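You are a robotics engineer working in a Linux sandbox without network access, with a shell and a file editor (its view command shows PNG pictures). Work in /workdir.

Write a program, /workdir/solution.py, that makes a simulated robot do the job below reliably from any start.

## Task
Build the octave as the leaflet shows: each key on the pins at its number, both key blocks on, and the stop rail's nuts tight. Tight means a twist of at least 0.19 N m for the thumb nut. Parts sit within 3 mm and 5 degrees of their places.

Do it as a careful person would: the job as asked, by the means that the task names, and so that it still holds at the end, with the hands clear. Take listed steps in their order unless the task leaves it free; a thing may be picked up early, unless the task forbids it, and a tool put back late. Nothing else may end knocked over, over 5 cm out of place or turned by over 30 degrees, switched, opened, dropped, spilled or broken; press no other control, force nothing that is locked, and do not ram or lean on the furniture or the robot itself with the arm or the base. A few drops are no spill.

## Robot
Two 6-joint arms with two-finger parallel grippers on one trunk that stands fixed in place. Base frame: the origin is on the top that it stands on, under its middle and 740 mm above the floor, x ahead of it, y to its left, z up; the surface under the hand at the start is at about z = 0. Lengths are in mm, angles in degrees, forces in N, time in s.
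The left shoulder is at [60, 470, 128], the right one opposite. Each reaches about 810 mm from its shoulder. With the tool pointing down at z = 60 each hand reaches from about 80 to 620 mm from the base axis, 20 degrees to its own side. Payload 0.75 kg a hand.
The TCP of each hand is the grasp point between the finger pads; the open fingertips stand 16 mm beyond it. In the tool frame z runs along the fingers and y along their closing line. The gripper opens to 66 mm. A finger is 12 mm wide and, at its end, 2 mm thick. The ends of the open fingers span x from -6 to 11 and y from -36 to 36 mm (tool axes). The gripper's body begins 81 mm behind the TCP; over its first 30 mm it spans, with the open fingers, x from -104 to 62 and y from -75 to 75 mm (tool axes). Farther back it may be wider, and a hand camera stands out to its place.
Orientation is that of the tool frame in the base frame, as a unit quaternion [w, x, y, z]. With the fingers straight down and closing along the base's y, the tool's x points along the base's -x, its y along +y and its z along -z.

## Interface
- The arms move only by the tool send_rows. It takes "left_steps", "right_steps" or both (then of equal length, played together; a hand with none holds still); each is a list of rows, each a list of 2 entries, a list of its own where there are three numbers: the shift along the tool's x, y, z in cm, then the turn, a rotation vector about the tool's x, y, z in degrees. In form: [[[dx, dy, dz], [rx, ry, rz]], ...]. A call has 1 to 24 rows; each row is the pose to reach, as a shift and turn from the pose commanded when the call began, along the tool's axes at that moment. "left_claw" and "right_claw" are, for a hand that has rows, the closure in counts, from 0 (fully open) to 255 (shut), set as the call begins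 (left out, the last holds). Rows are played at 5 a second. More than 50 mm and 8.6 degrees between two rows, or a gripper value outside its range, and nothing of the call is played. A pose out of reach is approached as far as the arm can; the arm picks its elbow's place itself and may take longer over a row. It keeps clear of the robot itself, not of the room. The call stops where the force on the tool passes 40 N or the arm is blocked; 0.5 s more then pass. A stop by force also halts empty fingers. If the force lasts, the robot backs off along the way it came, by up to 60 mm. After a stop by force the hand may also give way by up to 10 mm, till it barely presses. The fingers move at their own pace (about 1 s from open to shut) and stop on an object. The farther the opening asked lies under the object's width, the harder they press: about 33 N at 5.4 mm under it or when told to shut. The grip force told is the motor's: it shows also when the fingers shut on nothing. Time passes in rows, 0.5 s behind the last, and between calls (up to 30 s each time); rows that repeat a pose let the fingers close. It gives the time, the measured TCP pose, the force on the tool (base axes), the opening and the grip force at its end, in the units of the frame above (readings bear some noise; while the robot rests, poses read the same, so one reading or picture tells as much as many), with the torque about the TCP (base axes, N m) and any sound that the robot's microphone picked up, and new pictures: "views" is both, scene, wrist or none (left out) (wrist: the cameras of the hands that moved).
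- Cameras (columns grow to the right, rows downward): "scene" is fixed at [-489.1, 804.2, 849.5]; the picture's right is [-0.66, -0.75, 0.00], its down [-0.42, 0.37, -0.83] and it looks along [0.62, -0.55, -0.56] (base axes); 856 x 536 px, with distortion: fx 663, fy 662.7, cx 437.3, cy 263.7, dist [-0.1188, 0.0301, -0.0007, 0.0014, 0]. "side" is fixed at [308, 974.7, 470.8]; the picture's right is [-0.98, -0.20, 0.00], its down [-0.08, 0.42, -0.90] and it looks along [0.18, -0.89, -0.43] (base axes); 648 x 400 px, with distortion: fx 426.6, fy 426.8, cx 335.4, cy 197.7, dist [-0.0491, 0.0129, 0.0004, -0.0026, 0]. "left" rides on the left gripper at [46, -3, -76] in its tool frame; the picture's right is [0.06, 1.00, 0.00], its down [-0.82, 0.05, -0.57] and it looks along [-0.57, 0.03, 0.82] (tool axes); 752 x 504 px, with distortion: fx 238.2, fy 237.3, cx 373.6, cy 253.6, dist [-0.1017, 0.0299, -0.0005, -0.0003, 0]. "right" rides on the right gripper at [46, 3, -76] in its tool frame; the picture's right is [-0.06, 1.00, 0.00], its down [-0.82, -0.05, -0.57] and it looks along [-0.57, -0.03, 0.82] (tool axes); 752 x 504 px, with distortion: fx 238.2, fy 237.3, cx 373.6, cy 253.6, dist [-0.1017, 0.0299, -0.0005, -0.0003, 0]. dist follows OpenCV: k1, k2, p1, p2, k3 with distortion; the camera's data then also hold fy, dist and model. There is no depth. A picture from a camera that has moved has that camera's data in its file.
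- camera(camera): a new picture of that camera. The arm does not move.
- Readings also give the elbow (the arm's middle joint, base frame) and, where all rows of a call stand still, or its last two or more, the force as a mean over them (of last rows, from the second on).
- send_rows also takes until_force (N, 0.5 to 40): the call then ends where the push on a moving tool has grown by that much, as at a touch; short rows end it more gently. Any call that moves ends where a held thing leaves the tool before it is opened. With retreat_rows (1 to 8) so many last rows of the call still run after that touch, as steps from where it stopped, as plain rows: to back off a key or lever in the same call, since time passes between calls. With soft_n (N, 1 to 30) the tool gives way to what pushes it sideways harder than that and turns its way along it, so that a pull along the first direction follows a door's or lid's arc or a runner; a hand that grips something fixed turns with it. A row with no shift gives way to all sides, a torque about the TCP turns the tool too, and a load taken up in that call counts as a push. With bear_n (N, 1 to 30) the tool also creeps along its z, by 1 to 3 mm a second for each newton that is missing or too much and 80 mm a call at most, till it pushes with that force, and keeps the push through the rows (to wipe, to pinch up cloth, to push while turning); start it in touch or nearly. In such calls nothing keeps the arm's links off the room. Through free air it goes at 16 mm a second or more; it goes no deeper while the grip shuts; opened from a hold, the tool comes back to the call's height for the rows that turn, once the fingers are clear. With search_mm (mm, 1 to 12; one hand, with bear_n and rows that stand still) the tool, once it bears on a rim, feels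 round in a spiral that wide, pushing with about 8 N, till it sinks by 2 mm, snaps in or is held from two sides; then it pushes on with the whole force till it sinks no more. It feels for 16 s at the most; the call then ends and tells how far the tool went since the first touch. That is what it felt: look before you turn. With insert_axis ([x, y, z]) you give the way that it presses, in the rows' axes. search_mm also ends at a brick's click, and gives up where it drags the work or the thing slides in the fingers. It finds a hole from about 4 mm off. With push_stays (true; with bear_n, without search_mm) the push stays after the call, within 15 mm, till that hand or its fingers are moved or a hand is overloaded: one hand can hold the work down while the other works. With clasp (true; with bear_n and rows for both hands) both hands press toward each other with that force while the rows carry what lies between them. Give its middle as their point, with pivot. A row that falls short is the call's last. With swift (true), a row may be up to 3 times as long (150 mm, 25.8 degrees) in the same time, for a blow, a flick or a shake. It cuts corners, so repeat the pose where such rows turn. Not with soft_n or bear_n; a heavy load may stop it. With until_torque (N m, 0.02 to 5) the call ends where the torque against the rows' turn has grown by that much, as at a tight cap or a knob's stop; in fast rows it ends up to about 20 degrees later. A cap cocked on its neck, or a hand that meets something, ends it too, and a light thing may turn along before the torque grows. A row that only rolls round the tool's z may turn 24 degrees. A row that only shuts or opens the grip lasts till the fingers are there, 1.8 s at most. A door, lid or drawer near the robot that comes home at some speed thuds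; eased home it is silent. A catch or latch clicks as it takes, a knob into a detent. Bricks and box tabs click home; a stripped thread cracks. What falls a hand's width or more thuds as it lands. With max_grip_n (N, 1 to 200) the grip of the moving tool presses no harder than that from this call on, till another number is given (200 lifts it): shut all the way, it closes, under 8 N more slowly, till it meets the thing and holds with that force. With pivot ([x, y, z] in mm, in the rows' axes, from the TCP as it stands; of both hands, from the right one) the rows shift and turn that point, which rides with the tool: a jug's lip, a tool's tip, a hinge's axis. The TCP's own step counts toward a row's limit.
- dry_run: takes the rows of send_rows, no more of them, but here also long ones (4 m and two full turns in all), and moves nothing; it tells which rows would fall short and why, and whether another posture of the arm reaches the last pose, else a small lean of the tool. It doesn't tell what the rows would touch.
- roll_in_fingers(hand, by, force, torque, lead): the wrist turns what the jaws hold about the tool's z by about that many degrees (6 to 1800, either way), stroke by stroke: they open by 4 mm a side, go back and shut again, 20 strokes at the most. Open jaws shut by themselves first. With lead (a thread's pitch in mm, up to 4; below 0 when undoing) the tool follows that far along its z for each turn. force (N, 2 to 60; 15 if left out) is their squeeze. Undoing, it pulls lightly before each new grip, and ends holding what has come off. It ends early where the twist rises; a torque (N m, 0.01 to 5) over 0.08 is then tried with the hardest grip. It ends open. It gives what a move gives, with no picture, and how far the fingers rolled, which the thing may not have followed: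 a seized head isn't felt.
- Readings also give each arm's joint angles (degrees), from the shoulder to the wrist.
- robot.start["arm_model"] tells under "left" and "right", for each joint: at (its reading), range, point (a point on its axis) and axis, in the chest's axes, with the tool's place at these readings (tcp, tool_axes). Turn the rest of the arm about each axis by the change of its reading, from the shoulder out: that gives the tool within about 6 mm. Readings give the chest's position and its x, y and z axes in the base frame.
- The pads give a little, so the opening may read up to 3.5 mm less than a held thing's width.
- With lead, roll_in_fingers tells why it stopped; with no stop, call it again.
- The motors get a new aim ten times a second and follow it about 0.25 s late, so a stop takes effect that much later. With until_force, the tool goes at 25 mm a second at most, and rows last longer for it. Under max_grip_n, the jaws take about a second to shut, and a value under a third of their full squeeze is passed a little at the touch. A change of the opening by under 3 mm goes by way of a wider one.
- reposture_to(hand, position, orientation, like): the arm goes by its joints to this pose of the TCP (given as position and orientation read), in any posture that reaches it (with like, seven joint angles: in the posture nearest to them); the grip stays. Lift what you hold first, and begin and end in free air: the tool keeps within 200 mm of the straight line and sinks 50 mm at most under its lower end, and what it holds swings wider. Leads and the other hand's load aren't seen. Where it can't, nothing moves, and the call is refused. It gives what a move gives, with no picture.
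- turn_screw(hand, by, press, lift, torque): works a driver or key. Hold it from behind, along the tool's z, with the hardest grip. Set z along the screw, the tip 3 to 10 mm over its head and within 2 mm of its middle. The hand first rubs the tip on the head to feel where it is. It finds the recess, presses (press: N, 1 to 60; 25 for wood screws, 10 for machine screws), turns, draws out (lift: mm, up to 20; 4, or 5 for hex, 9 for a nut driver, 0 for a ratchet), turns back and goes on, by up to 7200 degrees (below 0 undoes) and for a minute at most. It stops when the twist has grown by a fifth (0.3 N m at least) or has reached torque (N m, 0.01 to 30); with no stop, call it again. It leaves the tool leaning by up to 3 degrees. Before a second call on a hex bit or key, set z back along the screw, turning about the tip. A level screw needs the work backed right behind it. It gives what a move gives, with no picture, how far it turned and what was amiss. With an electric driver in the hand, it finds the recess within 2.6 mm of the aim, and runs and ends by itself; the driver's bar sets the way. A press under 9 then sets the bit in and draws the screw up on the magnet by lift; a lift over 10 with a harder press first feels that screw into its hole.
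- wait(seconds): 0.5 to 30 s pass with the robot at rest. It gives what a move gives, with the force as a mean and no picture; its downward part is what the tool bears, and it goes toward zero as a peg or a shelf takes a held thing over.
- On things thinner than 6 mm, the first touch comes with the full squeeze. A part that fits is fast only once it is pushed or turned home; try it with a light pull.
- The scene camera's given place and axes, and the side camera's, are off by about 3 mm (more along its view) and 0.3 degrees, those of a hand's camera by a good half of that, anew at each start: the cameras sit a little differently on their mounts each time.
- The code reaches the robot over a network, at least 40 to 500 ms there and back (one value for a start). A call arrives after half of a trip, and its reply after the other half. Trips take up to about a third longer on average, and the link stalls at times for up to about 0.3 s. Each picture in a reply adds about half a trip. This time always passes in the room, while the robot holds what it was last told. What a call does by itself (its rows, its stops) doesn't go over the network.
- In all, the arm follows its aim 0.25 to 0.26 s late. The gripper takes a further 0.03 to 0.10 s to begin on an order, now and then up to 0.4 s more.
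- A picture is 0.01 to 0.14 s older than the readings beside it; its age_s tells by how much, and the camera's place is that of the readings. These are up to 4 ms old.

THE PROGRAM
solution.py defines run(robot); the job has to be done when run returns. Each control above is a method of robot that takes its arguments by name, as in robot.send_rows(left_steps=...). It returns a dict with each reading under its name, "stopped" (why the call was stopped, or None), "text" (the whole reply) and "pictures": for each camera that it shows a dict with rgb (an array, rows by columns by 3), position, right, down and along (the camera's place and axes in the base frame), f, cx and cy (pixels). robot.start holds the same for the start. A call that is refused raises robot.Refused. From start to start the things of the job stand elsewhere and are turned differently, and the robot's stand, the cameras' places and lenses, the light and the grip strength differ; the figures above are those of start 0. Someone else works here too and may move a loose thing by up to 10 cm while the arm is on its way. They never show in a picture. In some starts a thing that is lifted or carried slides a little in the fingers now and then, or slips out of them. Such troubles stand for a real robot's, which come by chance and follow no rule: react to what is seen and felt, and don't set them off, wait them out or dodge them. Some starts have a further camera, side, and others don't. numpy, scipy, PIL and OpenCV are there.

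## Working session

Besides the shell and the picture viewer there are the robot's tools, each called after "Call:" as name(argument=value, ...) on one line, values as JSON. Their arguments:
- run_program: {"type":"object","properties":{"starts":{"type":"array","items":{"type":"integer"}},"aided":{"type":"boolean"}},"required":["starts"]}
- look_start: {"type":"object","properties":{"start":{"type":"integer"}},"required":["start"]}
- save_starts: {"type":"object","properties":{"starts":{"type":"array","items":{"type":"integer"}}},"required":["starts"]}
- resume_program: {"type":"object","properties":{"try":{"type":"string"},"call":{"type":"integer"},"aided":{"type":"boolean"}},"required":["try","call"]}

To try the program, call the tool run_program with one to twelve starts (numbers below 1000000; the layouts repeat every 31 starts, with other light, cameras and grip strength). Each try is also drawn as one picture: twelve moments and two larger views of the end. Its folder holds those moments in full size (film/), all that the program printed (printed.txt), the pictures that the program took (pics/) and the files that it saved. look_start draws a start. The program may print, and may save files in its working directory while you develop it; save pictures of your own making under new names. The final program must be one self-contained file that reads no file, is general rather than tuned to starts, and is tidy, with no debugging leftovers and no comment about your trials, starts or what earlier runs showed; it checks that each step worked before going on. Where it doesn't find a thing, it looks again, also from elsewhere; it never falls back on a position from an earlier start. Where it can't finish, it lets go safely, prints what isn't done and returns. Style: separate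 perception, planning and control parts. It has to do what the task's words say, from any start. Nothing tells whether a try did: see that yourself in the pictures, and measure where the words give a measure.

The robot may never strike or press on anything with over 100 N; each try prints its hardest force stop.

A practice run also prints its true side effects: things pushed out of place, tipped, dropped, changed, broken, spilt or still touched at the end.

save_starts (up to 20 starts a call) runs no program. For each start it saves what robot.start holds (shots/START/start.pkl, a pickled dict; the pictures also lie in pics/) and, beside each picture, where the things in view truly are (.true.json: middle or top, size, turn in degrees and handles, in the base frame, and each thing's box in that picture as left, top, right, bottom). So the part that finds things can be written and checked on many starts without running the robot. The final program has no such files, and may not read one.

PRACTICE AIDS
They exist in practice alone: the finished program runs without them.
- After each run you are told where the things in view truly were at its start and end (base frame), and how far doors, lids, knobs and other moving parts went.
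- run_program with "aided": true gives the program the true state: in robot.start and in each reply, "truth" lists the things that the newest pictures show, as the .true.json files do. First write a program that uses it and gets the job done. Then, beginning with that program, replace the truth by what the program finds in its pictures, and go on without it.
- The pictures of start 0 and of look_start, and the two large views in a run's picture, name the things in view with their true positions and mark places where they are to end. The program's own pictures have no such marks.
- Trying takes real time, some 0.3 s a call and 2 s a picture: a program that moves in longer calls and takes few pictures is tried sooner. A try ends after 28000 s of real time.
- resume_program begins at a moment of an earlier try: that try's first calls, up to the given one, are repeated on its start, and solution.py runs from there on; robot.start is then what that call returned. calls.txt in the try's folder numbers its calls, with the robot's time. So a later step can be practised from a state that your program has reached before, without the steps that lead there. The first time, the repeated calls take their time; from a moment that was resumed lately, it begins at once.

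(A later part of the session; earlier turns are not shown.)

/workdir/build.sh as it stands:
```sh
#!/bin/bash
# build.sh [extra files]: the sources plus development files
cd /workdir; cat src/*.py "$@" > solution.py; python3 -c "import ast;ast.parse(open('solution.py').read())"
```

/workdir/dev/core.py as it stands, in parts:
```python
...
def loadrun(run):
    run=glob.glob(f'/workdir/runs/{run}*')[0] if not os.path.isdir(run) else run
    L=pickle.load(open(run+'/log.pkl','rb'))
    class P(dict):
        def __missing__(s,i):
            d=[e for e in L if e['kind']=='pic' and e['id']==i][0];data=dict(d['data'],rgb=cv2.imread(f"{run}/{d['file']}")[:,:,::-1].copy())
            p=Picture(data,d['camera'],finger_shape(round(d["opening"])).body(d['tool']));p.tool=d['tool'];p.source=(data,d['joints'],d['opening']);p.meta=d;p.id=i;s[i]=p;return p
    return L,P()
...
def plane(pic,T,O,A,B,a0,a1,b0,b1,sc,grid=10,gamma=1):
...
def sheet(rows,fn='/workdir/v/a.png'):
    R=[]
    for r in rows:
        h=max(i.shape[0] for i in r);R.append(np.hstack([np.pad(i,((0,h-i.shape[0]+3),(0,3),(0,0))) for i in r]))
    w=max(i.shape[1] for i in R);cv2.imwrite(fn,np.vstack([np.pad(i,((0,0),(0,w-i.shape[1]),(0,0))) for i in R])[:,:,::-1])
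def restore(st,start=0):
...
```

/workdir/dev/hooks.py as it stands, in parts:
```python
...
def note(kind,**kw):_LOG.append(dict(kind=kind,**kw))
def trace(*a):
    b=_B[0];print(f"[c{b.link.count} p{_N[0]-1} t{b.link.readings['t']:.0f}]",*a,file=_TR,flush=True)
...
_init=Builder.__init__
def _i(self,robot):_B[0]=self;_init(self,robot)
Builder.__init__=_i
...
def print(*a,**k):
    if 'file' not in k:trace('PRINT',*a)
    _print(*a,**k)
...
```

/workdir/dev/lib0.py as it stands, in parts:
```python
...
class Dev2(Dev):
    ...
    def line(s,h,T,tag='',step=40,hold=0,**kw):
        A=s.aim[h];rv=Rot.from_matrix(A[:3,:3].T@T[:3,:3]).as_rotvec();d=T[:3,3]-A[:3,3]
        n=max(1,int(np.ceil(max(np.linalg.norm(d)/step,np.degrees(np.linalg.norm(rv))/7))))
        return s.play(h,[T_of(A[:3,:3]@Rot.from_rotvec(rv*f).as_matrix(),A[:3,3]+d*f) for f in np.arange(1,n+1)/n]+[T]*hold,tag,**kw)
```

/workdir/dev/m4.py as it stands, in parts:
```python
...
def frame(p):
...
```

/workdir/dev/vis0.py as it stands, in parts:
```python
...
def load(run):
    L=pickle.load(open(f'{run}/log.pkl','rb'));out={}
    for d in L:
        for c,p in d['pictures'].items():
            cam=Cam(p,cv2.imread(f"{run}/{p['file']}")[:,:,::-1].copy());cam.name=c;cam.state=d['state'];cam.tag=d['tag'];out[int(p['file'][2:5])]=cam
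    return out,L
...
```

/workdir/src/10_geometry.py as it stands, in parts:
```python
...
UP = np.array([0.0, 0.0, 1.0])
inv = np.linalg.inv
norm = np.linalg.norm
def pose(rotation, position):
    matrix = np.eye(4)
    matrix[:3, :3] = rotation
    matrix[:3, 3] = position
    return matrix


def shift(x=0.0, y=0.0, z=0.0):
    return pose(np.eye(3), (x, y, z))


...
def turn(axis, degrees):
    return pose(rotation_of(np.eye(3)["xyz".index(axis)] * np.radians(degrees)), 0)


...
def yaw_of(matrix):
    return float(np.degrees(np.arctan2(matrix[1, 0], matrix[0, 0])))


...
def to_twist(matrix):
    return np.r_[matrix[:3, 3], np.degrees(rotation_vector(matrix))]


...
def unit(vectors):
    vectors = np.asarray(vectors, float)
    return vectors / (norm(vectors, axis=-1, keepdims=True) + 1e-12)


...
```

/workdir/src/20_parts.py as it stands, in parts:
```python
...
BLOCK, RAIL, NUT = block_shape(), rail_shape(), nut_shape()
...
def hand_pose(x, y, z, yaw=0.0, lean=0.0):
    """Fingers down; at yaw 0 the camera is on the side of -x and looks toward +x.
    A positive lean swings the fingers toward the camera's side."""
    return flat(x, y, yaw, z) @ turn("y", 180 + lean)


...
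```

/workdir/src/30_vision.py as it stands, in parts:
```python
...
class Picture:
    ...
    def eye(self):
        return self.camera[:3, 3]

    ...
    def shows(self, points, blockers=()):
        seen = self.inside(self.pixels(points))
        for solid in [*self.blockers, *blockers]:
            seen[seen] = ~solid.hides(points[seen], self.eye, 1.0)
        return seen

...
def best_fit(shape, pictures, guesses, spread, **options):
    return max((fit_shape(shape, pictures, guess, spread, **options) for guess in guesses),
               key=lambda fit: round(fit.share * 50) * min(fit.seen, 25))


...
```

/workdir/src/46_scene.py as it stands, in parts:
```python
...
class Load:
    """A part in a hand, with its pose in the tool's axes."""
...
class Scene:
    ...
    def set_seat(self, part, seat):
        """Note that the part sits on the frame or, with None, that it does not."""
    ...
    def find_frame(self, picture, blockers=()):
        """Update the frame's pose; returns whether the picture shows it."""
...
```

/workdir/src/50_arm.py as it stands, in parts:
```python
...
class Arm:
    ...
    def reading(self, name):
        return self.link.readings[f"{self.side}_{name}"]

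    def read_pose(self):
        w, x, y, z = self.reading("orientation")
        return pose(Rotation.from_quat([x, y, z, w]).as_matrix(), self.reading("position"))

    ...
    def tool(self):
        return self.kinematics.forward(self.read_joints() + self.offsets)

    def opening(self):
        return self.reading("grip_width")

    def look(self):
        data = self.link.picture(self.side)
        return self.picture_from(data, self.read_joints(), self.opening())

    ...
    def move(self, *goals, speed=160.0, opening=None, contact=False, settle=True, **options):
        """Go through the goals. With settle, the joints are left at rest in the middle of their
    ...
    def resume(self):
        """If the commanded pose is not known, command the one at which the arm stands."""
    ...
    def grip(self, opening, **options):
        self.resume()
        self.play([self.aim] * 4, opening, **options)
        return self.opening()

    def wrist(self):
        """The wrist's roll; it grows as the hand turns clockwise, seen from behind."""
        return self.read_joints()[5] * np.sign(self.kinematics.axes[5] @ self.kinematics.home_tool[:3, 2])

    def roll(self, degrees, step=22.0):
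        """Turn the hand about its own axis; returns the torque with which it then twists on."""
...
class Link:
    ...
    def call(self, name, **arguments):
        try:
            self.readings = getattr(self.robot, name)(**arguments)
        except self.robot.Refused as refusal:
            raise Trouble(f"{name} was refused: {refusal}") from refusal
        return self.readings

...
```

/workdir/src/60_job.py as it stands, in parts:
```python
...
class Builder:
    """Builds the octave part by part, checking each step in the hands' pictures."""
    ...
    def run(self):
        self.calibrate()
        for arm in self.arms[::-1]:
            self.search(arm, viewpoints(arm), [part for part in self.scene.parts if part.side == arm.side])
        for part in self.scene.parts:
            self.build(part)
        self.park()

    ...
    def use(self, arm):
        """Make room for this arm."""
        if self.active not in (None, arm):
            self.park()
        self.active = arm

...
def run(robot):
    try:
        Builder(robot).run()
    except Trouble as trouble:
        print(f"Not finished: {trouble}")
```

View /workdir/v/a.png

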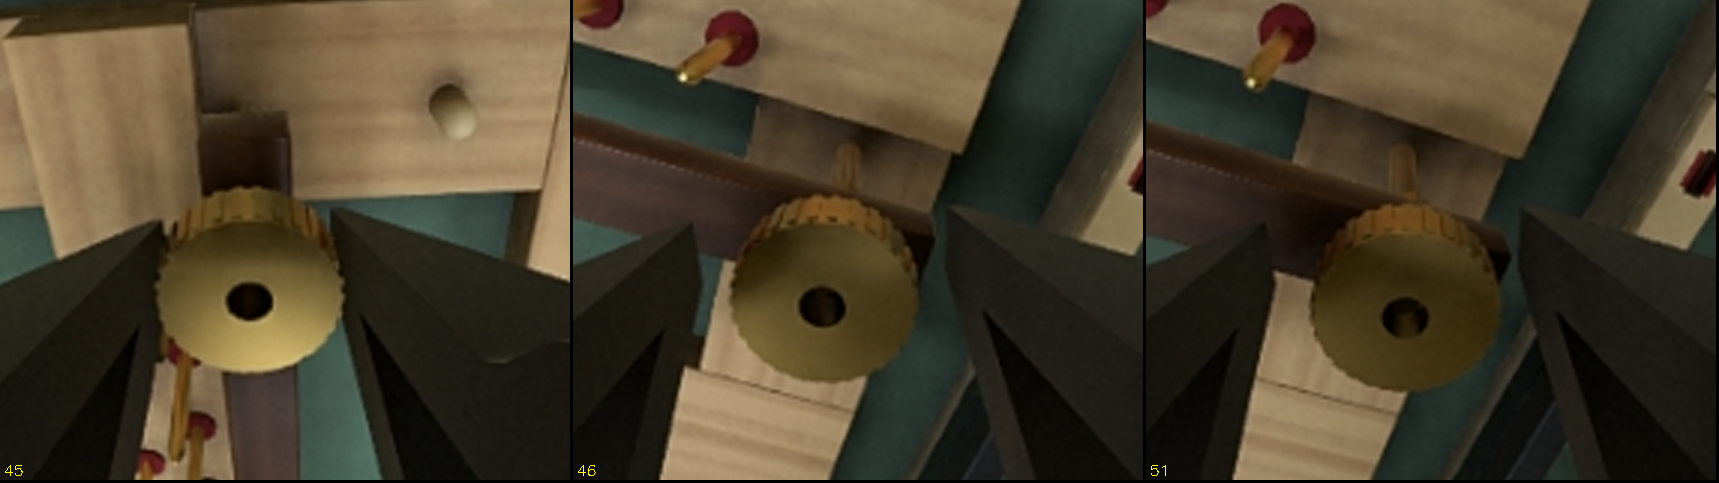

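```bash
cd /workdir/dev; python3 - <<'E'
from core import *
ims=[]
for run in('010_start74','010_start78','010_start63'):
  L,P=loadrun(run)
  i=[k for k,e in enumerate(L) if e['kind']=='call' and e['reply']['stopped'] and 'left the tool' in e['reply']['stopped']][0]
  for e in L[i-1:i+5]:
    if e['kind']=='call':
        a=e['args'];r=e['reply'];st=a.get('right_steps',[])
        print(e['n'],e['name'],len(st),np.round(st[-1],1).tolist() if st else '',a.get('right_claw'),'->',r['t'],r['right_position'],r['right_grip_width'],r['right_gripper_force'],r['right_wrist_torque'],r['right_ft_force'],r['right_joint angles'][-1])
  if run[-2:]=='74':print(L[i]['reply']['text'][:300])
  last=[e for e in L[:i] if e['kind']=='pic'][-1]['id'];S,arms=restore(P[last].meta['state'])
  row=[]
  for k in (last-7,last-3,last):
    pic=P[k];S.find_frame(pic);T=S.frame@S.parts[15].seats[0]
    fit=best_fit(NUT,[pic],[T@shift(z=h) for h in(0,3,6)],(.3,.3,4,.1,.1,.1));print(k,S.frame[:3,3],to_twist(inv(T)@fit.pose)[:3],round(fit.share,2))
  for k in range(last+1,last+9):
    pic=P[k]
    if not S.find_frame(pic):continue
    T=S.frame@S.parts[15].seats[0];d=pic.eye-T[:3,3];a=unit(np.cross(UP,d))
    if pic.shows(T[None,:3,3]).all() and d[2]<.8*norm(d):row.append(plane(pic,np.eye(4),T[:3,3],a,UP,-30,30,-25,25,5,10,.7))
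  print(S.frame[:3,3]);ims.append(row[:5] or [np.zeros((5,5,3),np.uint8)])
sheet(ims)
E
```

```text
179 send_rows 4 [[-0.0, 0.0, 0.0], [-0.0, -0.0, 0.0]] 255 -> 465.3 [334.4, -98.3, 92.5] 24.0 11.1 [0.26, -0.12, -0.01] [-1.7, -3.4, 0.2] -149.7
180 send_rows 16 [[0.0, 0.0, 0.0], [0.0, 0.0, 299.7]] None -> 469.1 [333.5, -94.5, 93.0] 0.0 17.0 [0.17, -0.21, -0.01] [-1.7, -2.5, -2.3] 146.1
181 reposture_to 0  None -> 469.9 [333.3, -94.5, 93.1] 0.0 17.2 [0.23, -0.16, 0.01] [-2.1, -3.8, -2.8] 146.0
182 send_rows 4 [[0.0, 0.0, 0.0], [0.0, 0.0, -0.0]] 131 -> 472.2 [333.2, -94.2, 93.3] 32.0 0.0 [0.19, -0.2, -0.01] [-2.3, -3.6, -2.0] 146.0
183 send_rows 8 [[0.1, -0.1, -5.0], [0.1, 0.1, -0.4]] None -> 474.5 [332.7, -94.3, 144.5] 32.0 0.1 [-0.16, 0.07, 0.02] [1.7, 2.0, 0.6] 146.1
t: 469.1
left_position: [332.4, 393.1, 210.9]
left_orientation: [0.013, 0.006, 1.0, -0.019]
left_ft_force: [0.3, 0.0, 0.5]
left_mean force: [0.47, 0.28, -0.17]
left_wrist_torque: [-0.02, -0.01, 0.0]
left_grip_width: 20.0
left_gripper_force: 0.2
left_joint angles: [14.5, -15.6, 0.0, 109.9, 1.8, 83.7,
45 [348.67  11.88  -0.14] [-0.58  0.19  8.96] 0.87
49 [347.77  10.4   -0.14] [-0.24  0.28  5.84] 0.91
52 [347.76   9.64   0.  ] [-0.26  0.25  3.24] 0.94
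[350.64  -3.26  -0.3 ]
415 send_rows 4 [[0.0, 0.0, -0.0], [0.0, -0.0, -0.0]] 255 -> 1166.5 [373.5, -158.5, 91.9] 24.2 11.7 [-0.36, 0.14, 0.04] [5.1, 5.2, 2.0] -149.8
416 send_rows 16 [[0.0, 0.0, 0.0], [0.0, 0.0, 299.8]] None -> 1170.3 [371.2, -153.7, 92.8] 0.0 2.0 [0.08, -0.04, -0.04] [1.8, 0.3, 0.6] 138.1
417 reposture_to 0  None -> 1171.3 [371.4, -152.9, 92.9] 0.0 1.8 [-0.12, 0.24, 0.0] [6.3, 5.8, 0.8] 138.0
418 send_rows 4 [[-0.0, 0.0, 0.0], [-0.0, 0.0, 0.0]] 131 -> 1173.3 [371.8, -153.2, 93.0] 32.0 0.0 [0.09, 0.05, -0.03] [1.6, 1.7, 0.2] 138.0
419 send_rows 8 [[0.3, -0.1, -5.0], [-0.1, 0.2, -0.5]] None -> 1175.7 [372.0, -152.2, 143.4] 32.0 0.0 [-0.13, 0.24, 0.03] [5.7, 4.5, 1.9] 138.3
145 [391.83 -52.88   0.33] [1.1  0.04 7.97] 0.85
149 [390.1  -53.7    0.19] [-0.19  0.13  5.61] 0.93
152 [389.6  -53.49   0.47] [-0.18  0.23  3.22] 0.93
[391.3  -66.81   0.11]
217 send_rows 4 [[0.0, 0.0, 0.0], [-0.0, -0.0, 0.0]] 255 -> 521.5 [377.6, -134.2, 90.6] 24.2 9.4 [0.21, -0.13, 0.01] [-3.3, -3.7, 0.5] -149.6
218 send_rows 16 [[0.0, 0.0, 0.0], [0.0, 0.0, 299.7]] None -> 524.1 [372.8, -131.4, 90.2] 8.4 2.0 [0.2, -0.11, -0.06] [-2.7, -2.8, -0.4] 27.3
219 reposture_to 0  None -> 524.9 [372.0, -130.4, 90.1] 0.6 0.2 [0.19, -0.21, 0.02] [-0.3, 0.4, -2.9] 26.8
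220 send_rows 4 [[0.0, 0.0, -0.0], [-0.0, -0.0, -0.0]] 131 -> 526.7 [372.8, -130.5, 90.1] 31.6 0.0 [0.21, -0.2, 0.03] [-0.2, 0.7, -0.7] 26.9
221 send_rows 8 [[-0.0, 0.2, -5.0], [-0.1, -0.1, -0.5]] None -> 529.0 [373.7, -129.6, 140.7] 31.6 0.0 [0.04, -0.02, -0.04] [3.9, 3.5, 1.1] 27.0
68 [386.81 -28.51   0.05] [-0.18  0.09  8.47] 0.84
72 [387.07 -29.     0.56] [-0.11  0.23  5.11] 0.84
75 [386.78 -30.41   0.46] [-0.09  0.27  2.77] 0.87
[395.87 -21.07  -1.14]
```

View /workdir/v/a.png

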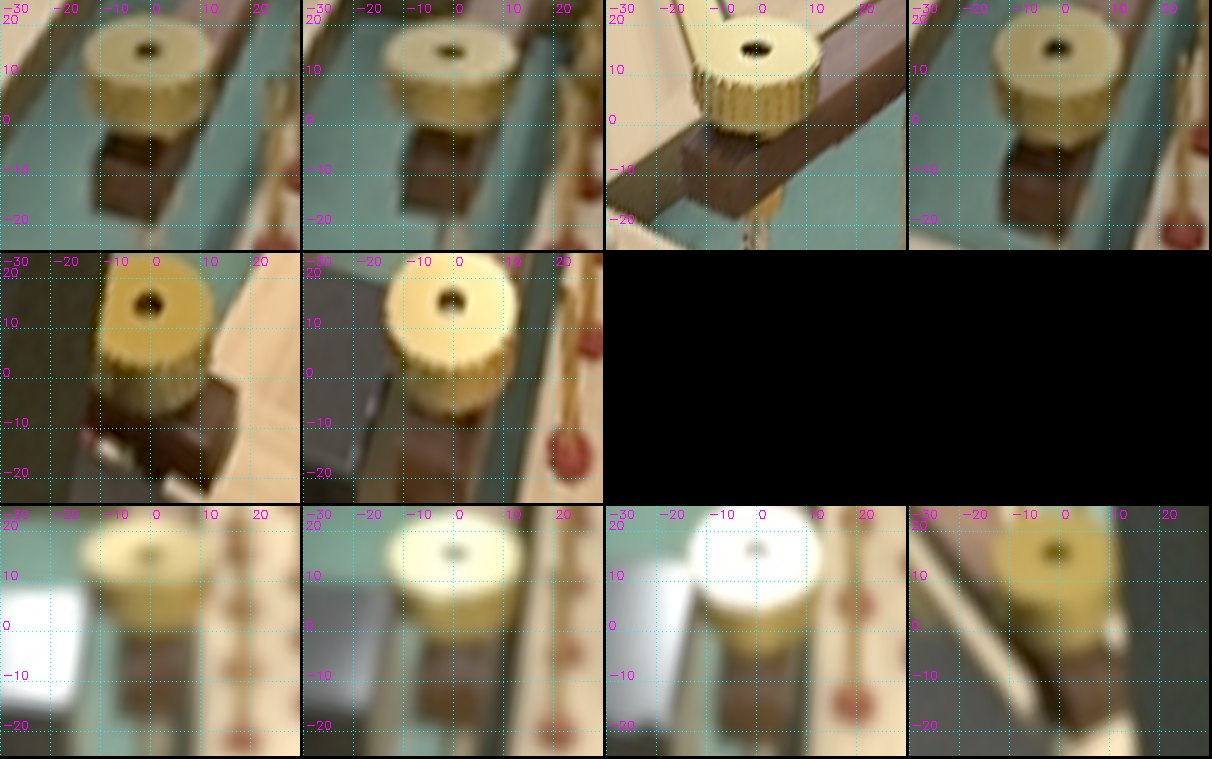

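```bash
cd /workdir; cat > dev/resume.py <<'E'


# ---- resume from a picture of an earlier try: FROM=(run, picture id), body(builder) ----
def _resumed(robot):
    import types
    L=_pk.load(open(f'/workdir/runs/{FROM[0]}/log.pkl','rb'))
    i=[k for k,e in enumerate(L) if e['kind']=='pic' and e['id']==FROM[1]][0];st=L[i]['state']
    last=[e for e in L[:i] if e['kind']=='call'][-1]['reply']
    s0=_pk.load(open('/workdir/shots/0/start.pkl','rb'))
    first=[e for e in L if e['kind']=='start']
    if first:s0.update(first[0]['start'])
    robot.start=s0
    b=Builder(robot);b.link.readings=last;b.link.count=st['call'];_N[0]=FROM[1]+1;S=b.scene
    S.frame=st['frame'];S.walls.right,S.walls.back=st['walls']
    for p,(x,y,z) in zip(S.parts,st['parts']):
        if z is not None:S.set_seat(p,z)
        p.pose,p.last_seen=x,y
    for a,v in zip(b.arms,st['arms']):
        a.offsets,a.mount,a.given_mount,a.aim,a.friction.values,a.friction.doubt=v
        if a.side==st['active']:b.active=a
    if st['load']:b.load=Load(b.arms[st['load'][0]=='right'],S.parts[st['load'][1]],st['load'][2])
    body(b)
_run=_resumed
E
python3 - <<'E'
s=open('dev/hooks.py').read()
s=s.replace("def _i(self,robot):_B[0]=self;_init(self,robot)","def _i(self,robot):_B[0]=self;note('start',start={k:robot.start[k] for k in('arm_model','chest position')});_init(self,robot)")
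open('dev/hooks.py','w').write(s)
E
cat > dev/x1.py <<'E'
FROM=('010_start74',52)
def body(b):
    arm=b.arms[1];S=b.scene;part=S.parts[15]
    def centre():
        pic=arm.look();S.find_frame(pic);stud=S.frame@part.seats[0]
        fit=best_fit(NUT,[pic],[stud@shift(z=h) for h in(0,3,6)],(1,1,4,.1,.1,.1));trace('nut',to_twist(inv(stud)@fit.pose)[:3],S.frame[:3,3],round(yaw_of(S.frame),2))
        arm.move(hand_pose(*fit.pose[:2,3],stud[2,3]+20,yaw_of(arm.tool())+180),speed=30)
    def log(tag,t):
        r=b.link.readings
        trace(tag,round(float(t),2),round(float(arm.wrist()),1),arm.opening(),r['right_gripper_force'],r['right_position'],[r[k] for k in r if 'sound' in k or 'heard' in k])
    centre();arm.grip(0,max_grip_n=12);n=0
    for k in range(60):
        if arm.wrist()>140:
            arm.grip(36);arm.roll(-280);centre();arm.grip(0)
        t=arm.roll(15 if n==0 else 5);log('A',t);n+=t>.13
        if n>5:break
    arm.grip(36);arm.roll(-30-arm.wrist());centre();arm.grip(0,max_grip_n=200)
    for k in range(45):
        t=arm.roll(1.5 if k<25 else 3);log('B',t)
        if t>1.3:break
    arm.grip(36);centre()
E
./build.sh dev/hooks.py dev/resume.py dev/x1.py; python3 -c "
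import pickle;L=pickle.load(open('runs/010_start74/log.pkl','rb'));print([e['call'] for e in L if e['kind']=='pic' and e['id']==52])"; sed -n 176,178p runs/010_start74/calls.txt | cut -c1-100
python3 - <<'E'
import pickle
a=[pickle.load(open(f'/workdir/shots/{n}/start.pkl','rb')) for n in(0,12)]
for s in a:print(s['arm_model']['right']['at'],s['arm_model']['right']['tcp'],s['arm_model']['right']['point'][:2],s['chest position'])
E
```

```text
[177]
176 461.1 s send_rows
177 461.3 s camera
178 463.1 s send_rows
[-0.09, -3.97, 0.0, 98.03, 0.06, 86.59, -0.18] [395.7, -470.3, 82.5] [[60.0, -470.0, -48.0], [60.0, -470.0, 0.0]] [0.2, 0.3, 127.9]
[0.12, -3.96, 0.0, 97.86, -0.07, 86.77, 0.12] [395.7, -469.5, 83.3] [[60.0, -470.0, -48.0], [60.0, -470.0, 0.0]] [0.1, 0.1, 128.0]
```

Call:
resume_program(try="010_start74", call=177)

```text
start 74: the program ran to its end; ended at 591 s after 94 calls; force stops 0; side effects: none; picture: runs/011_start74/film.png
truly, at the start (base frame, mm): octave frame middle [350.0, 8.0, 41.0], turned -90.0 degrees; loose natural key middle [282.0, 167.0, 19.0], turned -89.0 degrees; loose sharp key middle [347.0, 218.0, 19.0], turned -89.0 degrees; loose natural key middle [338.0, 261.0, 19.0], turned -91.0 degrees; loose sharp key middle [390.0, 304.0, 19.0], turned -88.0 degrees; loose natural key middle [346.0, 356.0, 19.0], turned -91.0 degrees; loose natural key middle [338.0, 401.0, 19.0], turned -90.0 degrees; loose sharp key middle [350.0, -155.0, 19.0], turned -92.0 degrees; loose natural key middle [289.0, -208.0, 19.0], turned -90.0 degrees; loose sharp key middle [362.0, -249.0, 19.0], turned -90.0 degrees; loose natural key middle [340.0, -290.0, 19.0], turned -90.0 degrees; loose sharp key middle [360.0, -335.0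, 19.0], turned -90.0 degrees; loose natural key middle [376.0, -386.0, 19.0], turned -93.0 degrees; key block middle [356.0, 540.0, 24.0], turned -72.0 degrees; key block middle [82.0, -342.0, 24.0], turned 87.0 degrees; key stop rail middle [468.0, 448.0, 6.0], turned 1.0 degrees
truly, at the end (base frame, mm): octave frame middle [374.0, 32.0, 41.0], turned -85.0 degrees; loose natural key middle [282.0, 167.0, 19.0], turned -89.0 degrees; loose sharp key middle [347.0, 218.0, 19.0], turned -89.0 degrees; loose natural key middle [338.0, 261.0, 19.0], turned -91.0 degrees; loose sharp key middle [390.0, 304.0, 19.0], turned -88.0 degrees; loose natural key middle [346.0, 356.0, 19.0], turned -91.0 degrees; loose natural key middle [390.0, 417.0, 19.0], turned -89.0 degrees; loose sharp key middle [350.0, -155.0, 19.0], turned -92.0 degrees; loose natural key middle [289.0, -208.0, 19.0], turned -90.0 degrees; loose sharp key middle [362.0, -249.0, 19.0], turned -90.0 degrees; loose natural key middle [340.0, -290.0, 19.0], turned -90.0 degrees; loose sharp key middle [360.0, -335.0, 19.0], turned -90.0 degrees; loose natural key middle [376.0, -386.0, 19.0], turned -93.0 degrees; key block middle [262.0, 126.0, 42.0], turned -85.0 degrees; key block middle [82.0, -342.0, 24.0], turned 87.0 degrees; key stop rail middle [356.0, 31.0, 64.0], turned -85.0 degrees
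```

```bash
cd /workdir; sed -e 's/\[c[0-9]* p[0-9]* t[0-9]*\] //' -e 's/  */ /g' -e 's/ \[\]//' runs/011_start74/trace.txt | cut -c1-130 | head -100
```

```text
nut [-0.45 0.2 2.89] [347.75 9.64 -0.01] 0.57
A 0.03 -135.1 24.2 10.2 [332.1, -99.5, 92.4]
A 0.05 -120.2 24.2 10.0 [332.1, -99.5, 92.3]
A 0.05 -104.9 24.2 10.9 [332.0, -99.4, 92.3]
A 0.07 -90.0 24.2 10.3 [332.0, -99.4, 92.3]
A 0.05 -75.0 24.2 10.3 [332.0, -99.4, 92.2]
A 0.05 -60.2 24.2 10.8 [331.9, -99.4, 92.2]
A 0.11 -45.2 24.2 10.2 [331.9, -99.4, 92.2]
A 0.04 -30.1 24.2 10.3 [332.0, -99.4, 92.1]
A 0.05 -15.2 24.2 10.5 [332.0, -99.5, 92.1]
A 0.03 0.0 24.2 10.3 [332.0, -99.5, 92.1]
A 0.05 15.0 24.2 10.4 [332.0, -99.6, 92.1]
A 0.12 29.7 24.2 9.9 [332.1, -99.6, 92.0]
A 0.12 44.6 24.8 11.3 [331.5, -99.8, 92.1]
A 0.1 59.7 24.0 10.1 [331.6, -99.7, 92.2]
A 0.17 74.6 24.5 11.4 [330.7, -98.9, 92.3]
A 0.15 79.6 24.5 11.8 [329.9, -98.5, 92.2]
A 0.04 84.9 24.0 10.3 [329.1, -97.7, 92.3]
A 0.08 90.1 23.8 10.6 [328.5, -97.1, 92.4]
A 0.14 94.6 23.8 11.1 [328.1, -96.7, 92.5]
A 0.16 99.8 23.0 11.4 [328.1, -96.6, 92.5]
A 0.04 105.1 22.0 10.9 [328.3, -96.3, 92.5]
A 0.07 110.0 21.5 10.5 [328.4, -96.3, 92.6]
A 0.19 114.5 20.8 10.5 [328.5, -96.2, 92.6]
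A 0.03 119.9 19.5 10.1 [328.7, -96.3, 92.7]
A 0.04 124.8 18.2 11.1 [329.1, -96.6, 92.7]
A 0.09 129.9 17.2 10.0 [329.3, -96.7, 92.7]
A 0.01 135.4 15.5 10.2 [330.0, -96.2, 92.8]
A -0.0 140.2 13.8 10.3 [330.5, -96.2, 92.9]
nut [-0.14 -0.03 3.38] [369.52 32.19 -0.32] 5.69
A 0.13 -136.7 24.8 10.9 [364.3, -78.2, 92.6]
A 0.11 -131.8 24.8 10.4 [364.2, -78.2, 92.6]
A -0.0 -126.3 24.2 10.2 [364.3, -78.3, 92.6]
A 0.09 -121.5 24.0 10.8 [364.2, -78.3, 92.6]
A 0.18 -116.7 24.0 11.2 [364.6, -78.3, 92.8]
nut [-0.42 0.04 3.06] [370. 32.21 -0.11] 5.59
B 0.2 -29.2 23.8 21.6 [364.2, -77.8, 92.6]
B 0.26 -27.7 23.8 21.8 [364.2, -77.9, 92.6]
B 0.26 -26.2 23.8 22.3 [364.2, -78.1, 92.6]
B 0.27 -24.7 23.8 22.2 [364.1, -78.2, 92.6]
B 0.26 -23.2 24.0 22.2 [363.9, -78.4, 92.7]
B 0.24 -21.7 24.0 21.5 [363.8, -78.6, 92.7]
B 0.27 -20.3 24.0 22.5 [363.8, -78.8, 92.6]
B 0.26 -18.7 24.0 21.5 [363.9, -79.2, 92.8]
B 0.25 -17.1 24.0 22.0 [363.8, -79.4, 92.8]
B 0.27 -15.7 24.2 21.8 [363.8, -79.4, 92.8]
B 0.25 -14.2 24.2 21.8 [363.8, -79.5, 92.8]
B 0.18 -12.4 24.2 22.3 [363.6, -79.7, 92.8]
B 0.25 -11.0 24.2 22.1 [363.5, -79.7, 92.6]
B 0.25 -9.5 24.2 22.0 [363.4, -79.7, 92.7]
B 0.16 -7.6 24.0 22.2 [363.0, -79.7, 92.7]
B 0.16 -6.1 24.0 22.2 [362.8, -79.7, 92.8]
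B 0.24 -4.9 24.0 21.9 [362.6, -79.8, 92.8]
B 0.33 -3.5 23.8 22.3 [362.4, -79.8, 92.8]
B 0.2 -1.8 23.8 22.0 [362.0, -79.5, 92.6]
B 0.19 -0.3 23.5 22.0 [361.8, -79.6, 92.6]
B 0.22 1.1 23.5 21.8 [361.6, -79.6, 92.6]
B 0.21 2.5 23.5 21.9 [361.6, -79.7, 92.7]
B 0.24 4.1 23.5 21.5 [361.4, -79.7, 92.7]
B 0.29 5.5 23.5 22.0 [361.2, -79.6, 92.7]
B 0.29 6.9 23.5 22.1 [361.0, -79.7, 92.7]
B 0.17 10.2 23.2 21.9 [360.2, -79.4, 93.0]
B 0.35 12.7 23.0 21.6 [359.8, -79.1, 93.0]
B 0.47 15.3 23.0 22.5 [359.6, -78.9, 92.7]
B 0.22 19.0 23.0 22.1 [359.6, -78.4, 92.7]
B 0.25 21.9 23.0 21.6 [360.1, -78.0, 92.7]
B 0.34 24.4 23.2 22.1 [360.3, -77.7, 92.7]
B 0.22 27.7 23.0 21.8 [360.1, -77.1, 92.7]
B 0.3 31.2 22.8 22.0 [359.2, -76.9, 92.8]
B 0.25 33.7 22.5 21.8 [358.7, -76.7, 92.8]
B 0.24 36.6 22.5 21.0 [358.3, -76.6, 92.8]
B 0.25 40.1 22.0 22.1 [357.6, -76.4, 92.9]
B 0.45 42.0 22.0 22.6 [357.3, -76.3, 92.9]
B 0.49 44.6 22.0 21.6 [357.1, -76.1, 92.9]
B 0.18 49.3 21.2 21.9 [356.2, -75.3, 92.9]
B 0.21 51.9 20.5 22.1 [355.7, -74.8, 92.9]
B 0.22 55.0 20.0 21.7 [355.2, -74.2, 93.0]
B 0.3 57.9 19.8 21.6 [354.8, -73.8, 93.0]
B 0.29 60.7 19.2 21.4 [354.3, -73.6, 93.0]
B 0.11 64.1 18.2 22.2 [353.9, -72.6, 93.2]
B 0.12 67.3 17.0 22.0 [353.5, -72.1, 93.3]
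nut [0.29 0.26 1.81] [371.15 34.69 -0.37] 5.31
end, real 891
```

```bash
cd /workdir/dev; python3 - <<'E'
from core import *
for run in sorted(glob.glob('/workdir/runs/009_*')+glob.glob('/workdir/runs/01*')):
  L,P=loadrun(run);o={}
  for e in L:
    if e['kind']=='call':
      for s in('left','right'):
        if e['args'].get(s+'_claw')==255:o.setdefault((s[0],round(e['reply'][s+'_grip_width'])),[]).append(e['reply'][s+'_gripper_force'])
  print(run[14:],{k:round(float(max(v)),0) for k,v in o.items()})
L,P=loadrun('011_start74')
for e in L:
    if e['kind']=='call' and e['args'].get('max_grip_n')==200:print(e['reply']['text'][-700:])
E
```

```text
009_start0 {('l', 12): 34.0}
009_start12 {}
009_start17 {('l', 12): 33.0}
009_start2 {('l', 12): 32.0}
009_start24 {('l', 12): 33.0}
009_start3 {('l', 12): 31.0}
009_start63 {('l', 39): 33.0}
009_start67 {('l', 40): 33.0}
009_start7 {('l', 12): 24.0}
009_start78 {('l', 40): 20.0}
009_start89 {('l', 39): 32.0}
009_start9 {}
010_start63 {('l', 39): 32.0, ('r', 39): 33.0, ('l', 13): 33.0, ('r', 24): 33.0, ('l', 24): 33.0, ('l', 0): 26.0, ('l', 1): 0.0}
010_start67 {('l', 40): 33.0, ('r', 40): 33.0, ('l', 13): 33.0, ('r', 24): 33.0}
010_start74 {('l', 40): 22.0, ('l', 13): 22.0, ('r', 24): 22.0}
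010_start78 {('l', 40): 20.0, ('r', 40): 20.0, ('l', 13): 20.0, ('r', 24): 20.0}
011_start74 {('r', 24): 22.0}
0.01, -0.12]
left_wrist_torque: [-0.06, -0.01, 0.01]
left_grip_width: 20.0
left_gripper_force: 0.0
left_joint angles: [14.5, -15.6, 0.0, 109.9, 1.8, 83.7, 13.6]
left_elbow: [37.1, 476.0, 433.1]
right_position: [364.2, -77.7, 92.6]
right_orientation: [-0.004, -0.649, 0.76, 0.01]
right_ft_force: [1.0, -0.8, -0.2]
right_mean force: [0.58, 0.27, -0.39]
right_wrist_torque: [0.09, 0.06, 0.01]
right_grip_width: 23.8
right_gripper_force: 22.0
right_joint angles: [51.7, 30.6, 0.0, 71.7, 1.2, 78.0, -29.6]
right_elbow: [186.0, -309.9, 356.2]
right joints allow a turn about the tool's z of: [200.0, -140.0]
chest position: [0.1, -0.0, 128.0]
chest axes: [[1.0, 0.0, 0.0], [0.0, 1.0, 0.0], [0.0, 0.0, 1.0]]
```

```bash
cd /workdir; cat > dev/x1.py <<'E'
FROM=('010_start63',75)
def body(b):
    arm=b.arms[1];S=b.scene;part=S.parts[15];D=[]
    def centre():
        pic=arm.look();S.find_frame(pic);stud=S.frame@part.seats[0]
        fit=best_fit(NUT,[pic],[stud@shift(z=h) for h in(0,3,6)],(1,1,4,.1,.1,.1));trace('nut',to_twist(inv(stud)@fit.pose)[:3],S.frame[:3,3],round(yaw_of(S.frame),2))
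        arm.move(hand_pose(*fit.pose[:2,3],stud[2,3]+19,yaw_of(arm.tool())+180),speed=30)
    def step(tag,a):
        t=arm.roll(a);r=b.link.readings
        note('x',tag=tag,t=t,w=arm.wrist(),lag=to_twist(inv(arm.aim)@arm.read_pose())[5],o=arm.opening(),p=r['right_position'],f=r['right_ft_force'],g=r['right_gripper_force']);return t
    centre()
    for k in range(5):step('free',2)
    for k in range(5):step('free',-2)
    arm.grip(0,max_grip_n=200)
    for k in range(60):
        if step('1',5)>.14:break
    for k in range(22):
        if step('1',1)>.5:break
    for k in range(14):step('2',-.15)
    arm.grip(36);centre();arm.grip(0)
    n=0
    for k in range(50):
        n+=step('3',-1 if k<10 else -2)>-.08
        if n>5:break
    arm.grip(36);centre();arm.grip(0,max_grip_n=20)
    for k in range(40):
        if step('4',3)>.14:break
    for k in range(12):step('4',1.5)
    arm.grip(36);centre();arm.grip(0,max_grip_n=200)
    for k in range(16):step('5',.5)
    arm.grip(36);centre()
E
./build.sh dev/hooks.py dev/resume.py dev/x1.py; python3 -c "
import pickle;L=pickle.load(open('runs/010_start63/log.pkl','rb'));print([e['call'] for e in L if e['kind']=='pic' and e['id']==75])"
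cat > dev/x1p.py <<'E'
from core import *
import sys,matplotlib;matplotlib.use('Agg');import matplotlib.pyplot as plt
L,P=loadrun(sys.argv[1]);X=[e for e in L if e['kind']=='x'];tags=list(dict.fromkeys(e['tag'] for e in X))
fig,ax=plt.subplots(3,len(tags),figsize=(15,7),squeeze=False)
for i,t in enumerate(tags):
    E=[e for e in X if e['tag']==t];w=[e['w'] for e in E];p=np.array([e['p'] for e in E])
    ax[0,i].plot(w,[e['t'] for e in E],'.-');ax[0,i].plot(w,[-.25*e['lag'] for e in E],'.-');ax[0,i].set_title(f"{t} g{E[-1]['g']}");ax[0,i].grid()
    ax[1,i].plot(w,p-p[0],'.-');ax[2,i].plot(w,[e['o'] for e in E],'.-')
plt.tight_layout();plt.savefig('/workdir/v/a.png',dpi=90)
E
python3 -c "import matplotlib;print(matplotlib.__version__)"
```

```text
[215]Traceback (most recent call last):
  File "<string>", line 1, in <module>
    import matplotlib;print(matplotlib.__version__)
    ^^^^^^^^^^^^^^^^^
ModuleNotFoundError: No module named 'matplotlib'
```

Call:
resume_program(try="010_start63", call=215)

```text
start 63: the program ran to its end; ended at 690 s after 143 calls; force stops 0; side effects: none; picture: runs/012_start63/film.png
truly, at the start (base frame, mm): octave frame middle [394.0, -31.0, 41.0], turned -89.0 degrees; loose natural key middle [385.0, 126.0, 19.0], turned -90.0 degrees; loose sharp key middle [394.0, 176.0, 19.0], turned -88.0 degrees; loose natural key middle [385.0, 217.0, 19.0], turned -90.0 degrees; loose sharp key middle [434.0, 260.0, 19.0], turned -92.0 degrees; loose natural key middle [385.0, 305.0, 19.0], turned -89.0 degrees; loose natural key middle [388.0, 351.0, 19.0], turned -90.0 degrees; loose sharp key middle [404.0, -197.0, 19.0], turned -87.0 degrees; loose natural key middle [391.0, -251.0, 19.0], turned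 -90.0 degrees; loose sharp key middle [468.0, -296.0, 19.0], turned -90.0 degrees; loose natural key middle [406.0, -342.0, 19.0], turned -92.0 degrees; loose sharp key middle [412.0, -397.0, 19.0], turned -91.0 degrees; loose natural key middle [386.0, -437.0, 19.0], turned -89.0 degrees; key block middle [299.0, 452.0, 24.0], turned 42.0 degrees; key block middle [300.0, -568.0, 24.0], turned 60.0 degrees; key stop rail middle [435.0, 537.0, 6.0], turned 87.0 degrees
truly, at the end (base frame, mm): octave frame middle [394.0, -33.0, 41.0], turned -89.0 degrees; loose natural key middle [385.0, 126.0, 19.0], turned -90.0 degrees; loose sharp key middle [394.0, 176.0, 19.0], turned -88.0 degrees; loose natural key middle [385.0, 217.0, 19.0], turned -90.0 degrees; loose sharp key middle [434.0, 260.0, 19.0], turned -92.0 degrees; loose natural key middle [385.0, 305.0, 19.0], turned -89.0 degrees; loose natural key middle [388.0, 351.0, 19.0], turned -90.0 degrees; loose sharp key middle [404.0, -197.0, 19.0], turned -87.0 degrees; loose natural key middle [391.0, -251.0, 19.0], turned -90.0 degrees; loose sharp key middle [468.0, -296.0, 19.0], turned -90.0 degrees; loose natural key middle [406.0, -342.0, 19.0], turned -92.0 degrees; loose sharp key middle [412.0, -397.0, 19.0], turned -91.0 degrees; loose natural key middle [386.0, -437.0, 19.0], turned -89.0 degrees; key block middle [289.0, 71.0, 42.0], turned -89.0 degrees; key block middle [291.0, -138.0, 42.0], turned -89.0 degrees; key stop rail middle [376.0, -33.0, 64.0], turned -90.0 degrees
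```

```bash
cd /workdir/dev; cat >> core.py <<'E'
def plot(x,ys,title='',W=250,H=220,lim=None):
    im=np.full((H,W,3),255,np.uint8);x=np.array(x,float);ys=np.array(ys,float).reshape(-1,len(x));lo,hi=lim or (ys.min()-1e-3,ys.max()+1e-3)
    X=30+(x-x.min())/(np.ptp(x)+1e-6)*(W-36);f=lambda y:H-16-(y-lo)/(hi-lo)*(H-34)
    for v in np.linspace(lo,hi,6):cv2.line(im,(28,int(f(v))),(W,int(f(v))),(215,215,215));cv2.putText(im,f'{v:.2f}'[:5],(0,int(f(v))+3),0,.32,(0,0,0))
    for y,c in zip(ys,((0,0,255),(255,0,0),(0,150,0))):
        pts=np.c_[X,f(y)].astype(np.int32);cv2.polylines(im,[pts],False,c)
        for p in pts:cv2.circle(im,tuple(map(int,p)),2,c,-1)
    cv2.putText(im,title,(40,11),0,.4,(0,0,0));cv2.putText(im,f'{x.min():.1f}',(25,H-3),0,.35,(0,0,0));cv2.putText(im,f'{x.max():.1f}',(W-42,H-3),0,.35,(0,0,0));return im
E
cat > x1p.py <<'E'
from core import *
import sys
L,P=loadrun(sys.argv[1]);X=[e for e in L if e['kind']=='x'];tags=list(dict.fromkeys(e['tag'] for e in X));R=[[],[],[]]
for t in tags:
    E=[e for e in X if e['tag']==t];w=[e['w'] for e in E];p=np.array([e['p'] for e in E]);W=1500//len(tags)
    R[0].append(plot(w,[[e['t'] for e in E],[-.25*e['lag'] for e in E]],f"{t} g{E[-1]['g']}",W,260));R[1].append(plot(w,(p-p[0]).T,'pos',W,130));R[2].append(plot(w,[e['o'] for e in E],'opening',W,110))
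sheet(R)
E
python3 x1p.py 012_; sed -e 's/  */ /g' ../runs/012_*/trace.txt | cut -c1-150 | head
```

```text
[c216 p76 t517] nut [-0.46 0.2 2.22] [386.74 -30.47 0.33] 1.11
[c282 p77 t597] nut [-0.3 0.97 2.99] [386.82 -30.08 -0.44] 1.05
[c314 p78 t636] nut [-0.54 0.53 3.25] [386.97 -30.53 -0.2 ] 1.23
[c337 p79 t664] nut [-0.48 0.62 3.62] [387.36 -29.98 -0.2 ] 1.09
[c357 p80 t688] nut [-0.38 0.52 3.67] [387.1 -30.32 -0.37] 1.02
[c358 p80 t690] end, real 1171
```

View /workdir/v/a.png

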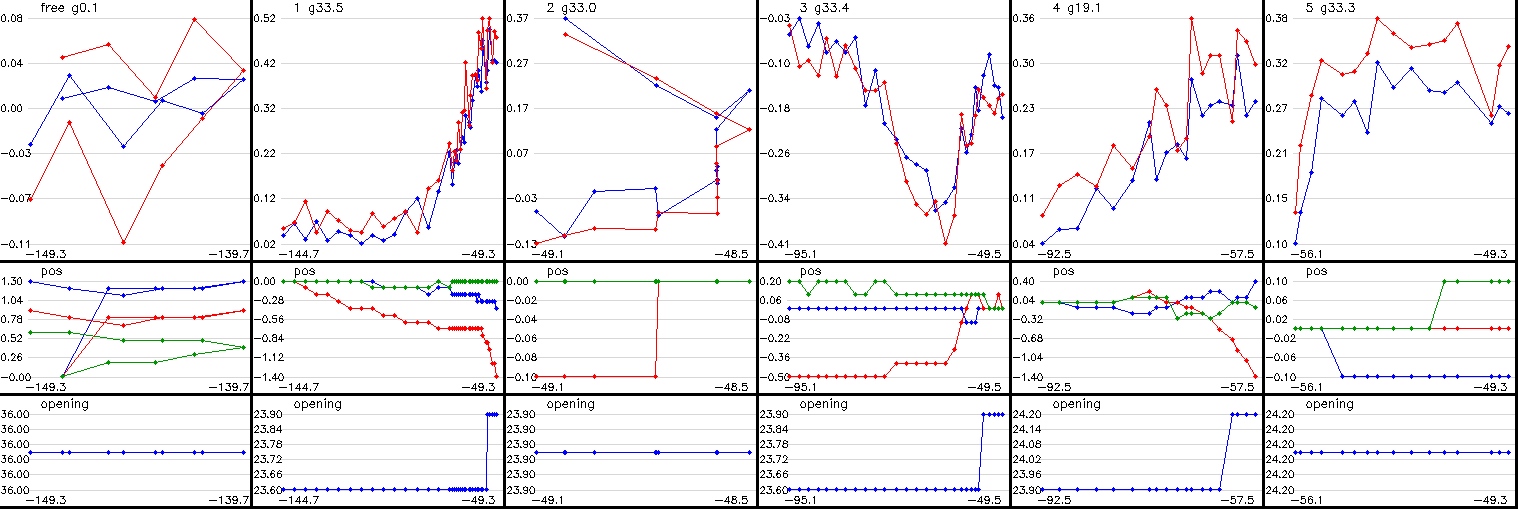

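```bash
cd /workdir; cat > dev/x1.py <<'E'
FROM=('010_start63',75)
def body(b):
    arm=b.arms[1];S=b.scene;part=S.parts[15];D=[]
    def centre():
        pic=arm.look();S.find_frame(pic);stud=S.frame@part.seats[0]
        fit=best_fit(NUT,[pic],[stud@shift(z=h) for h in(0,3,6)],(1,1,4,.1,.1,.1));trace('nut',to_twist(inv(stud)@fit.pose)[:3],S.frame[:3,3],round(yaw_of(S.frame),2))
        arm.move(hand_pose(*fit.pose[:2,3],stud[2,3]+19,yaw_of(arm.tool())+180),speed=30)
    def until(T,step,n=24):
        arm.resume();w=arm.wrist();z=arm.reading('position')[2]
        r=b.link.call('send_rows',right_steps=[[[0,0,0],[0,0,step*(i+1)]] for i in range(n)],until_torque=T)
        arm.aim=None if r['stopped'] else arm.aim@turn('z',step*n)
        trace('UNTIL',T,step,round(w,1),round(arm.wrist(),1),r['right_wrist_torque'][2],arm.opening(),r['right_gripper_force'],'dz',round(arm.reading('position')[2]-z,1),r['right_ft_force']);return r['stopped']
    centre();arm.grip(0,max_grip_n=200);arm.roll(-88-arm.wrist())
    for T in(.05,.1,.15,.2,.25,.3):
        until(T,1.6);arm.roll(-88-arm.wrist())
    arm.grip(36);centre();arm.grip(0,max_grip_n=20)
    arm.roll(-120-arm.wrist());until(.06,6,16)
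    for k in range(6):
        arm.grip(36);arm.roll(-11);centre();arm.grip(0)
        until(.19,(1,3)[k%2],(15,5)[k%2])
    arm.grip(36);centre();arm.grip(0,max_grip_n=200)
    for k in range(14):
        t=arm.roll(-2);trace('back',round(t,2),round(arm.wrist(),1))
    arm.grip(36)
E
./build.sh dev/hooks.py dev/resume.py dev/x1.py
cd dev; python3 - <<'E'
from core import *
E=[e for run in glob.glob('/workdir/runs/010_*') for e in loadrun(run)[0] if e['kind']=='lag']
g,d,y=(np.array([e[k] for e in E]) for k in('g','d','s'));y=y+np.array([e['lead'] for e in E])
for j in range(6):
    m=np.abs(d[:,j])>.9;A=np.c_[np.ones(m.sum()),g[m,j],d[m,j],d[m,j]*np.abs(g[m,j])]
    x=least_squares(lambda x:np.r_[A@x-y[m,j],.01*x],np.zeros(4),loss='soft_l1',f_scale=.1).x;print(j,m.sum(),x.round(3).tolist(),np.percentile(g[m,j],[5,95]),np.std(A@x-y[m,j]).round(2))
E
```

```text
0 93 [-0.011, 0.0, 0.153, 0.0] [0. 0.] 0.08
1 209 [-0.21, -0.163, 0.625, 0.073] [2.7  9.15] 0.21
2 220 [0.055, -0.127, 0.784, -0.109] [3.   3.76] 0.25
3 150 [0.02, -0.213, 0.13, -0.108] [-0.11  0.17] 0.14
4 213 [-0.024, -0.409, 0.203, 0.112] [-0.19  0.1 ] 0.19
5 172 [0.033, 0.211, 0.172, 0.306] [-0.  0.] 0.17
```

Call:
resume_program(try="010_start63", call=215)

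```text
start 63: the program ran to its end; ended at 674 s after 87 calls; force stops 0; side effects: none; picture: runs/013_start63/film.png
truly, at the start (base frame, mm): octave frame middle [394.0, -31.0, 41.0], turned -89.0 degrees; loose natural key middle [385.0, 126.0, 19.0], turned -90.0 degrees; loose sharp key middle [394.0, 176.0, 19.0], turned -88.0 degrees; loose natural key middle [385.0, 217.0, 19.0], turned -90.0 degrees; loose sharp key middle [434.0, 260.0, 19.0], turned -92.0 degrees; loose natural key middle [385.0, 305.0, 19.0], turned -89.0 degrees; loose natural key middle [388.0, 351.0, 19.0], turned -90.0 degrees; loose sharp key middle [404.0, -197.0, 19.0], turned -87.0 degrees; loose natural key middle [391.0, -251.0, 19.0], turned -90.0 degrees; loose sharp key middle [468.0, -296.0, 19.0], turned -90.0 degrees; loose natural key middle [406.0, -342.0, 19.0], turned -92.0 degrees; loose sharp key middle [412.0, -397.0, 19.0], turned -91.0 degrees; loose natural key middle [386.0, -437.0, 19.0], turned -89.0 degrees; key block middle [299.0, 452.0, 24.0], turned 42.0 degrees; key block middle [300.0, -568.0, 24.0], turned 60.0 degrees; key stop rail middle [435.0, 537.0, 6.0], turned 87.0 degrees
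truly, at the end (base frame, mm): octave frame middle [393.0, -34.0, 41.0], turned -90.0 degrees; loose natural key middle [385.0, 126.0, 19.0], turned -90.0 degrees; loose sharp key middle [394.0, 176.0, 19.0], turned -88.0 degrees; loose natural key middle [385.0, 217.0, 19.0], turned -90.0 degrees; loose sharp key middle [434.0, 260.0, 19.0], turned -92.0 degrees; loose natural key middle [385.0, 305.0, 19.0], turned -89.0 degrees; loose natural key middle [388.0, 351.0, 19.0], turned -90.0 degrees; loose sharp key middle [404.0, -197.0, 19.0], turned -87.0 degrees; loose natural key middle [391.0, -251.0, 19.0], turned -90.0 degrees; loose sharp key middle [468.0, -296.0, 19.0], turned -90.0 degrees; loose natural key middle [406.0, -342.0, 19.0], turned -92.0 degrees; loose sharp key middle [412.0, -397.0, 19.0], turned -91.0 degrees; loose natural key middle [386.0, -437.0, 19.0], turned -89.0 degrees; key block middle [289.0, 70.0, 42.0], turned -90.0 degrees; key block middle [289.0, -138.0, 42.0], turned -90.0 degrees; key stop rail middle [375.0, -34.0, 64.0], turned -90.0 degrees
```

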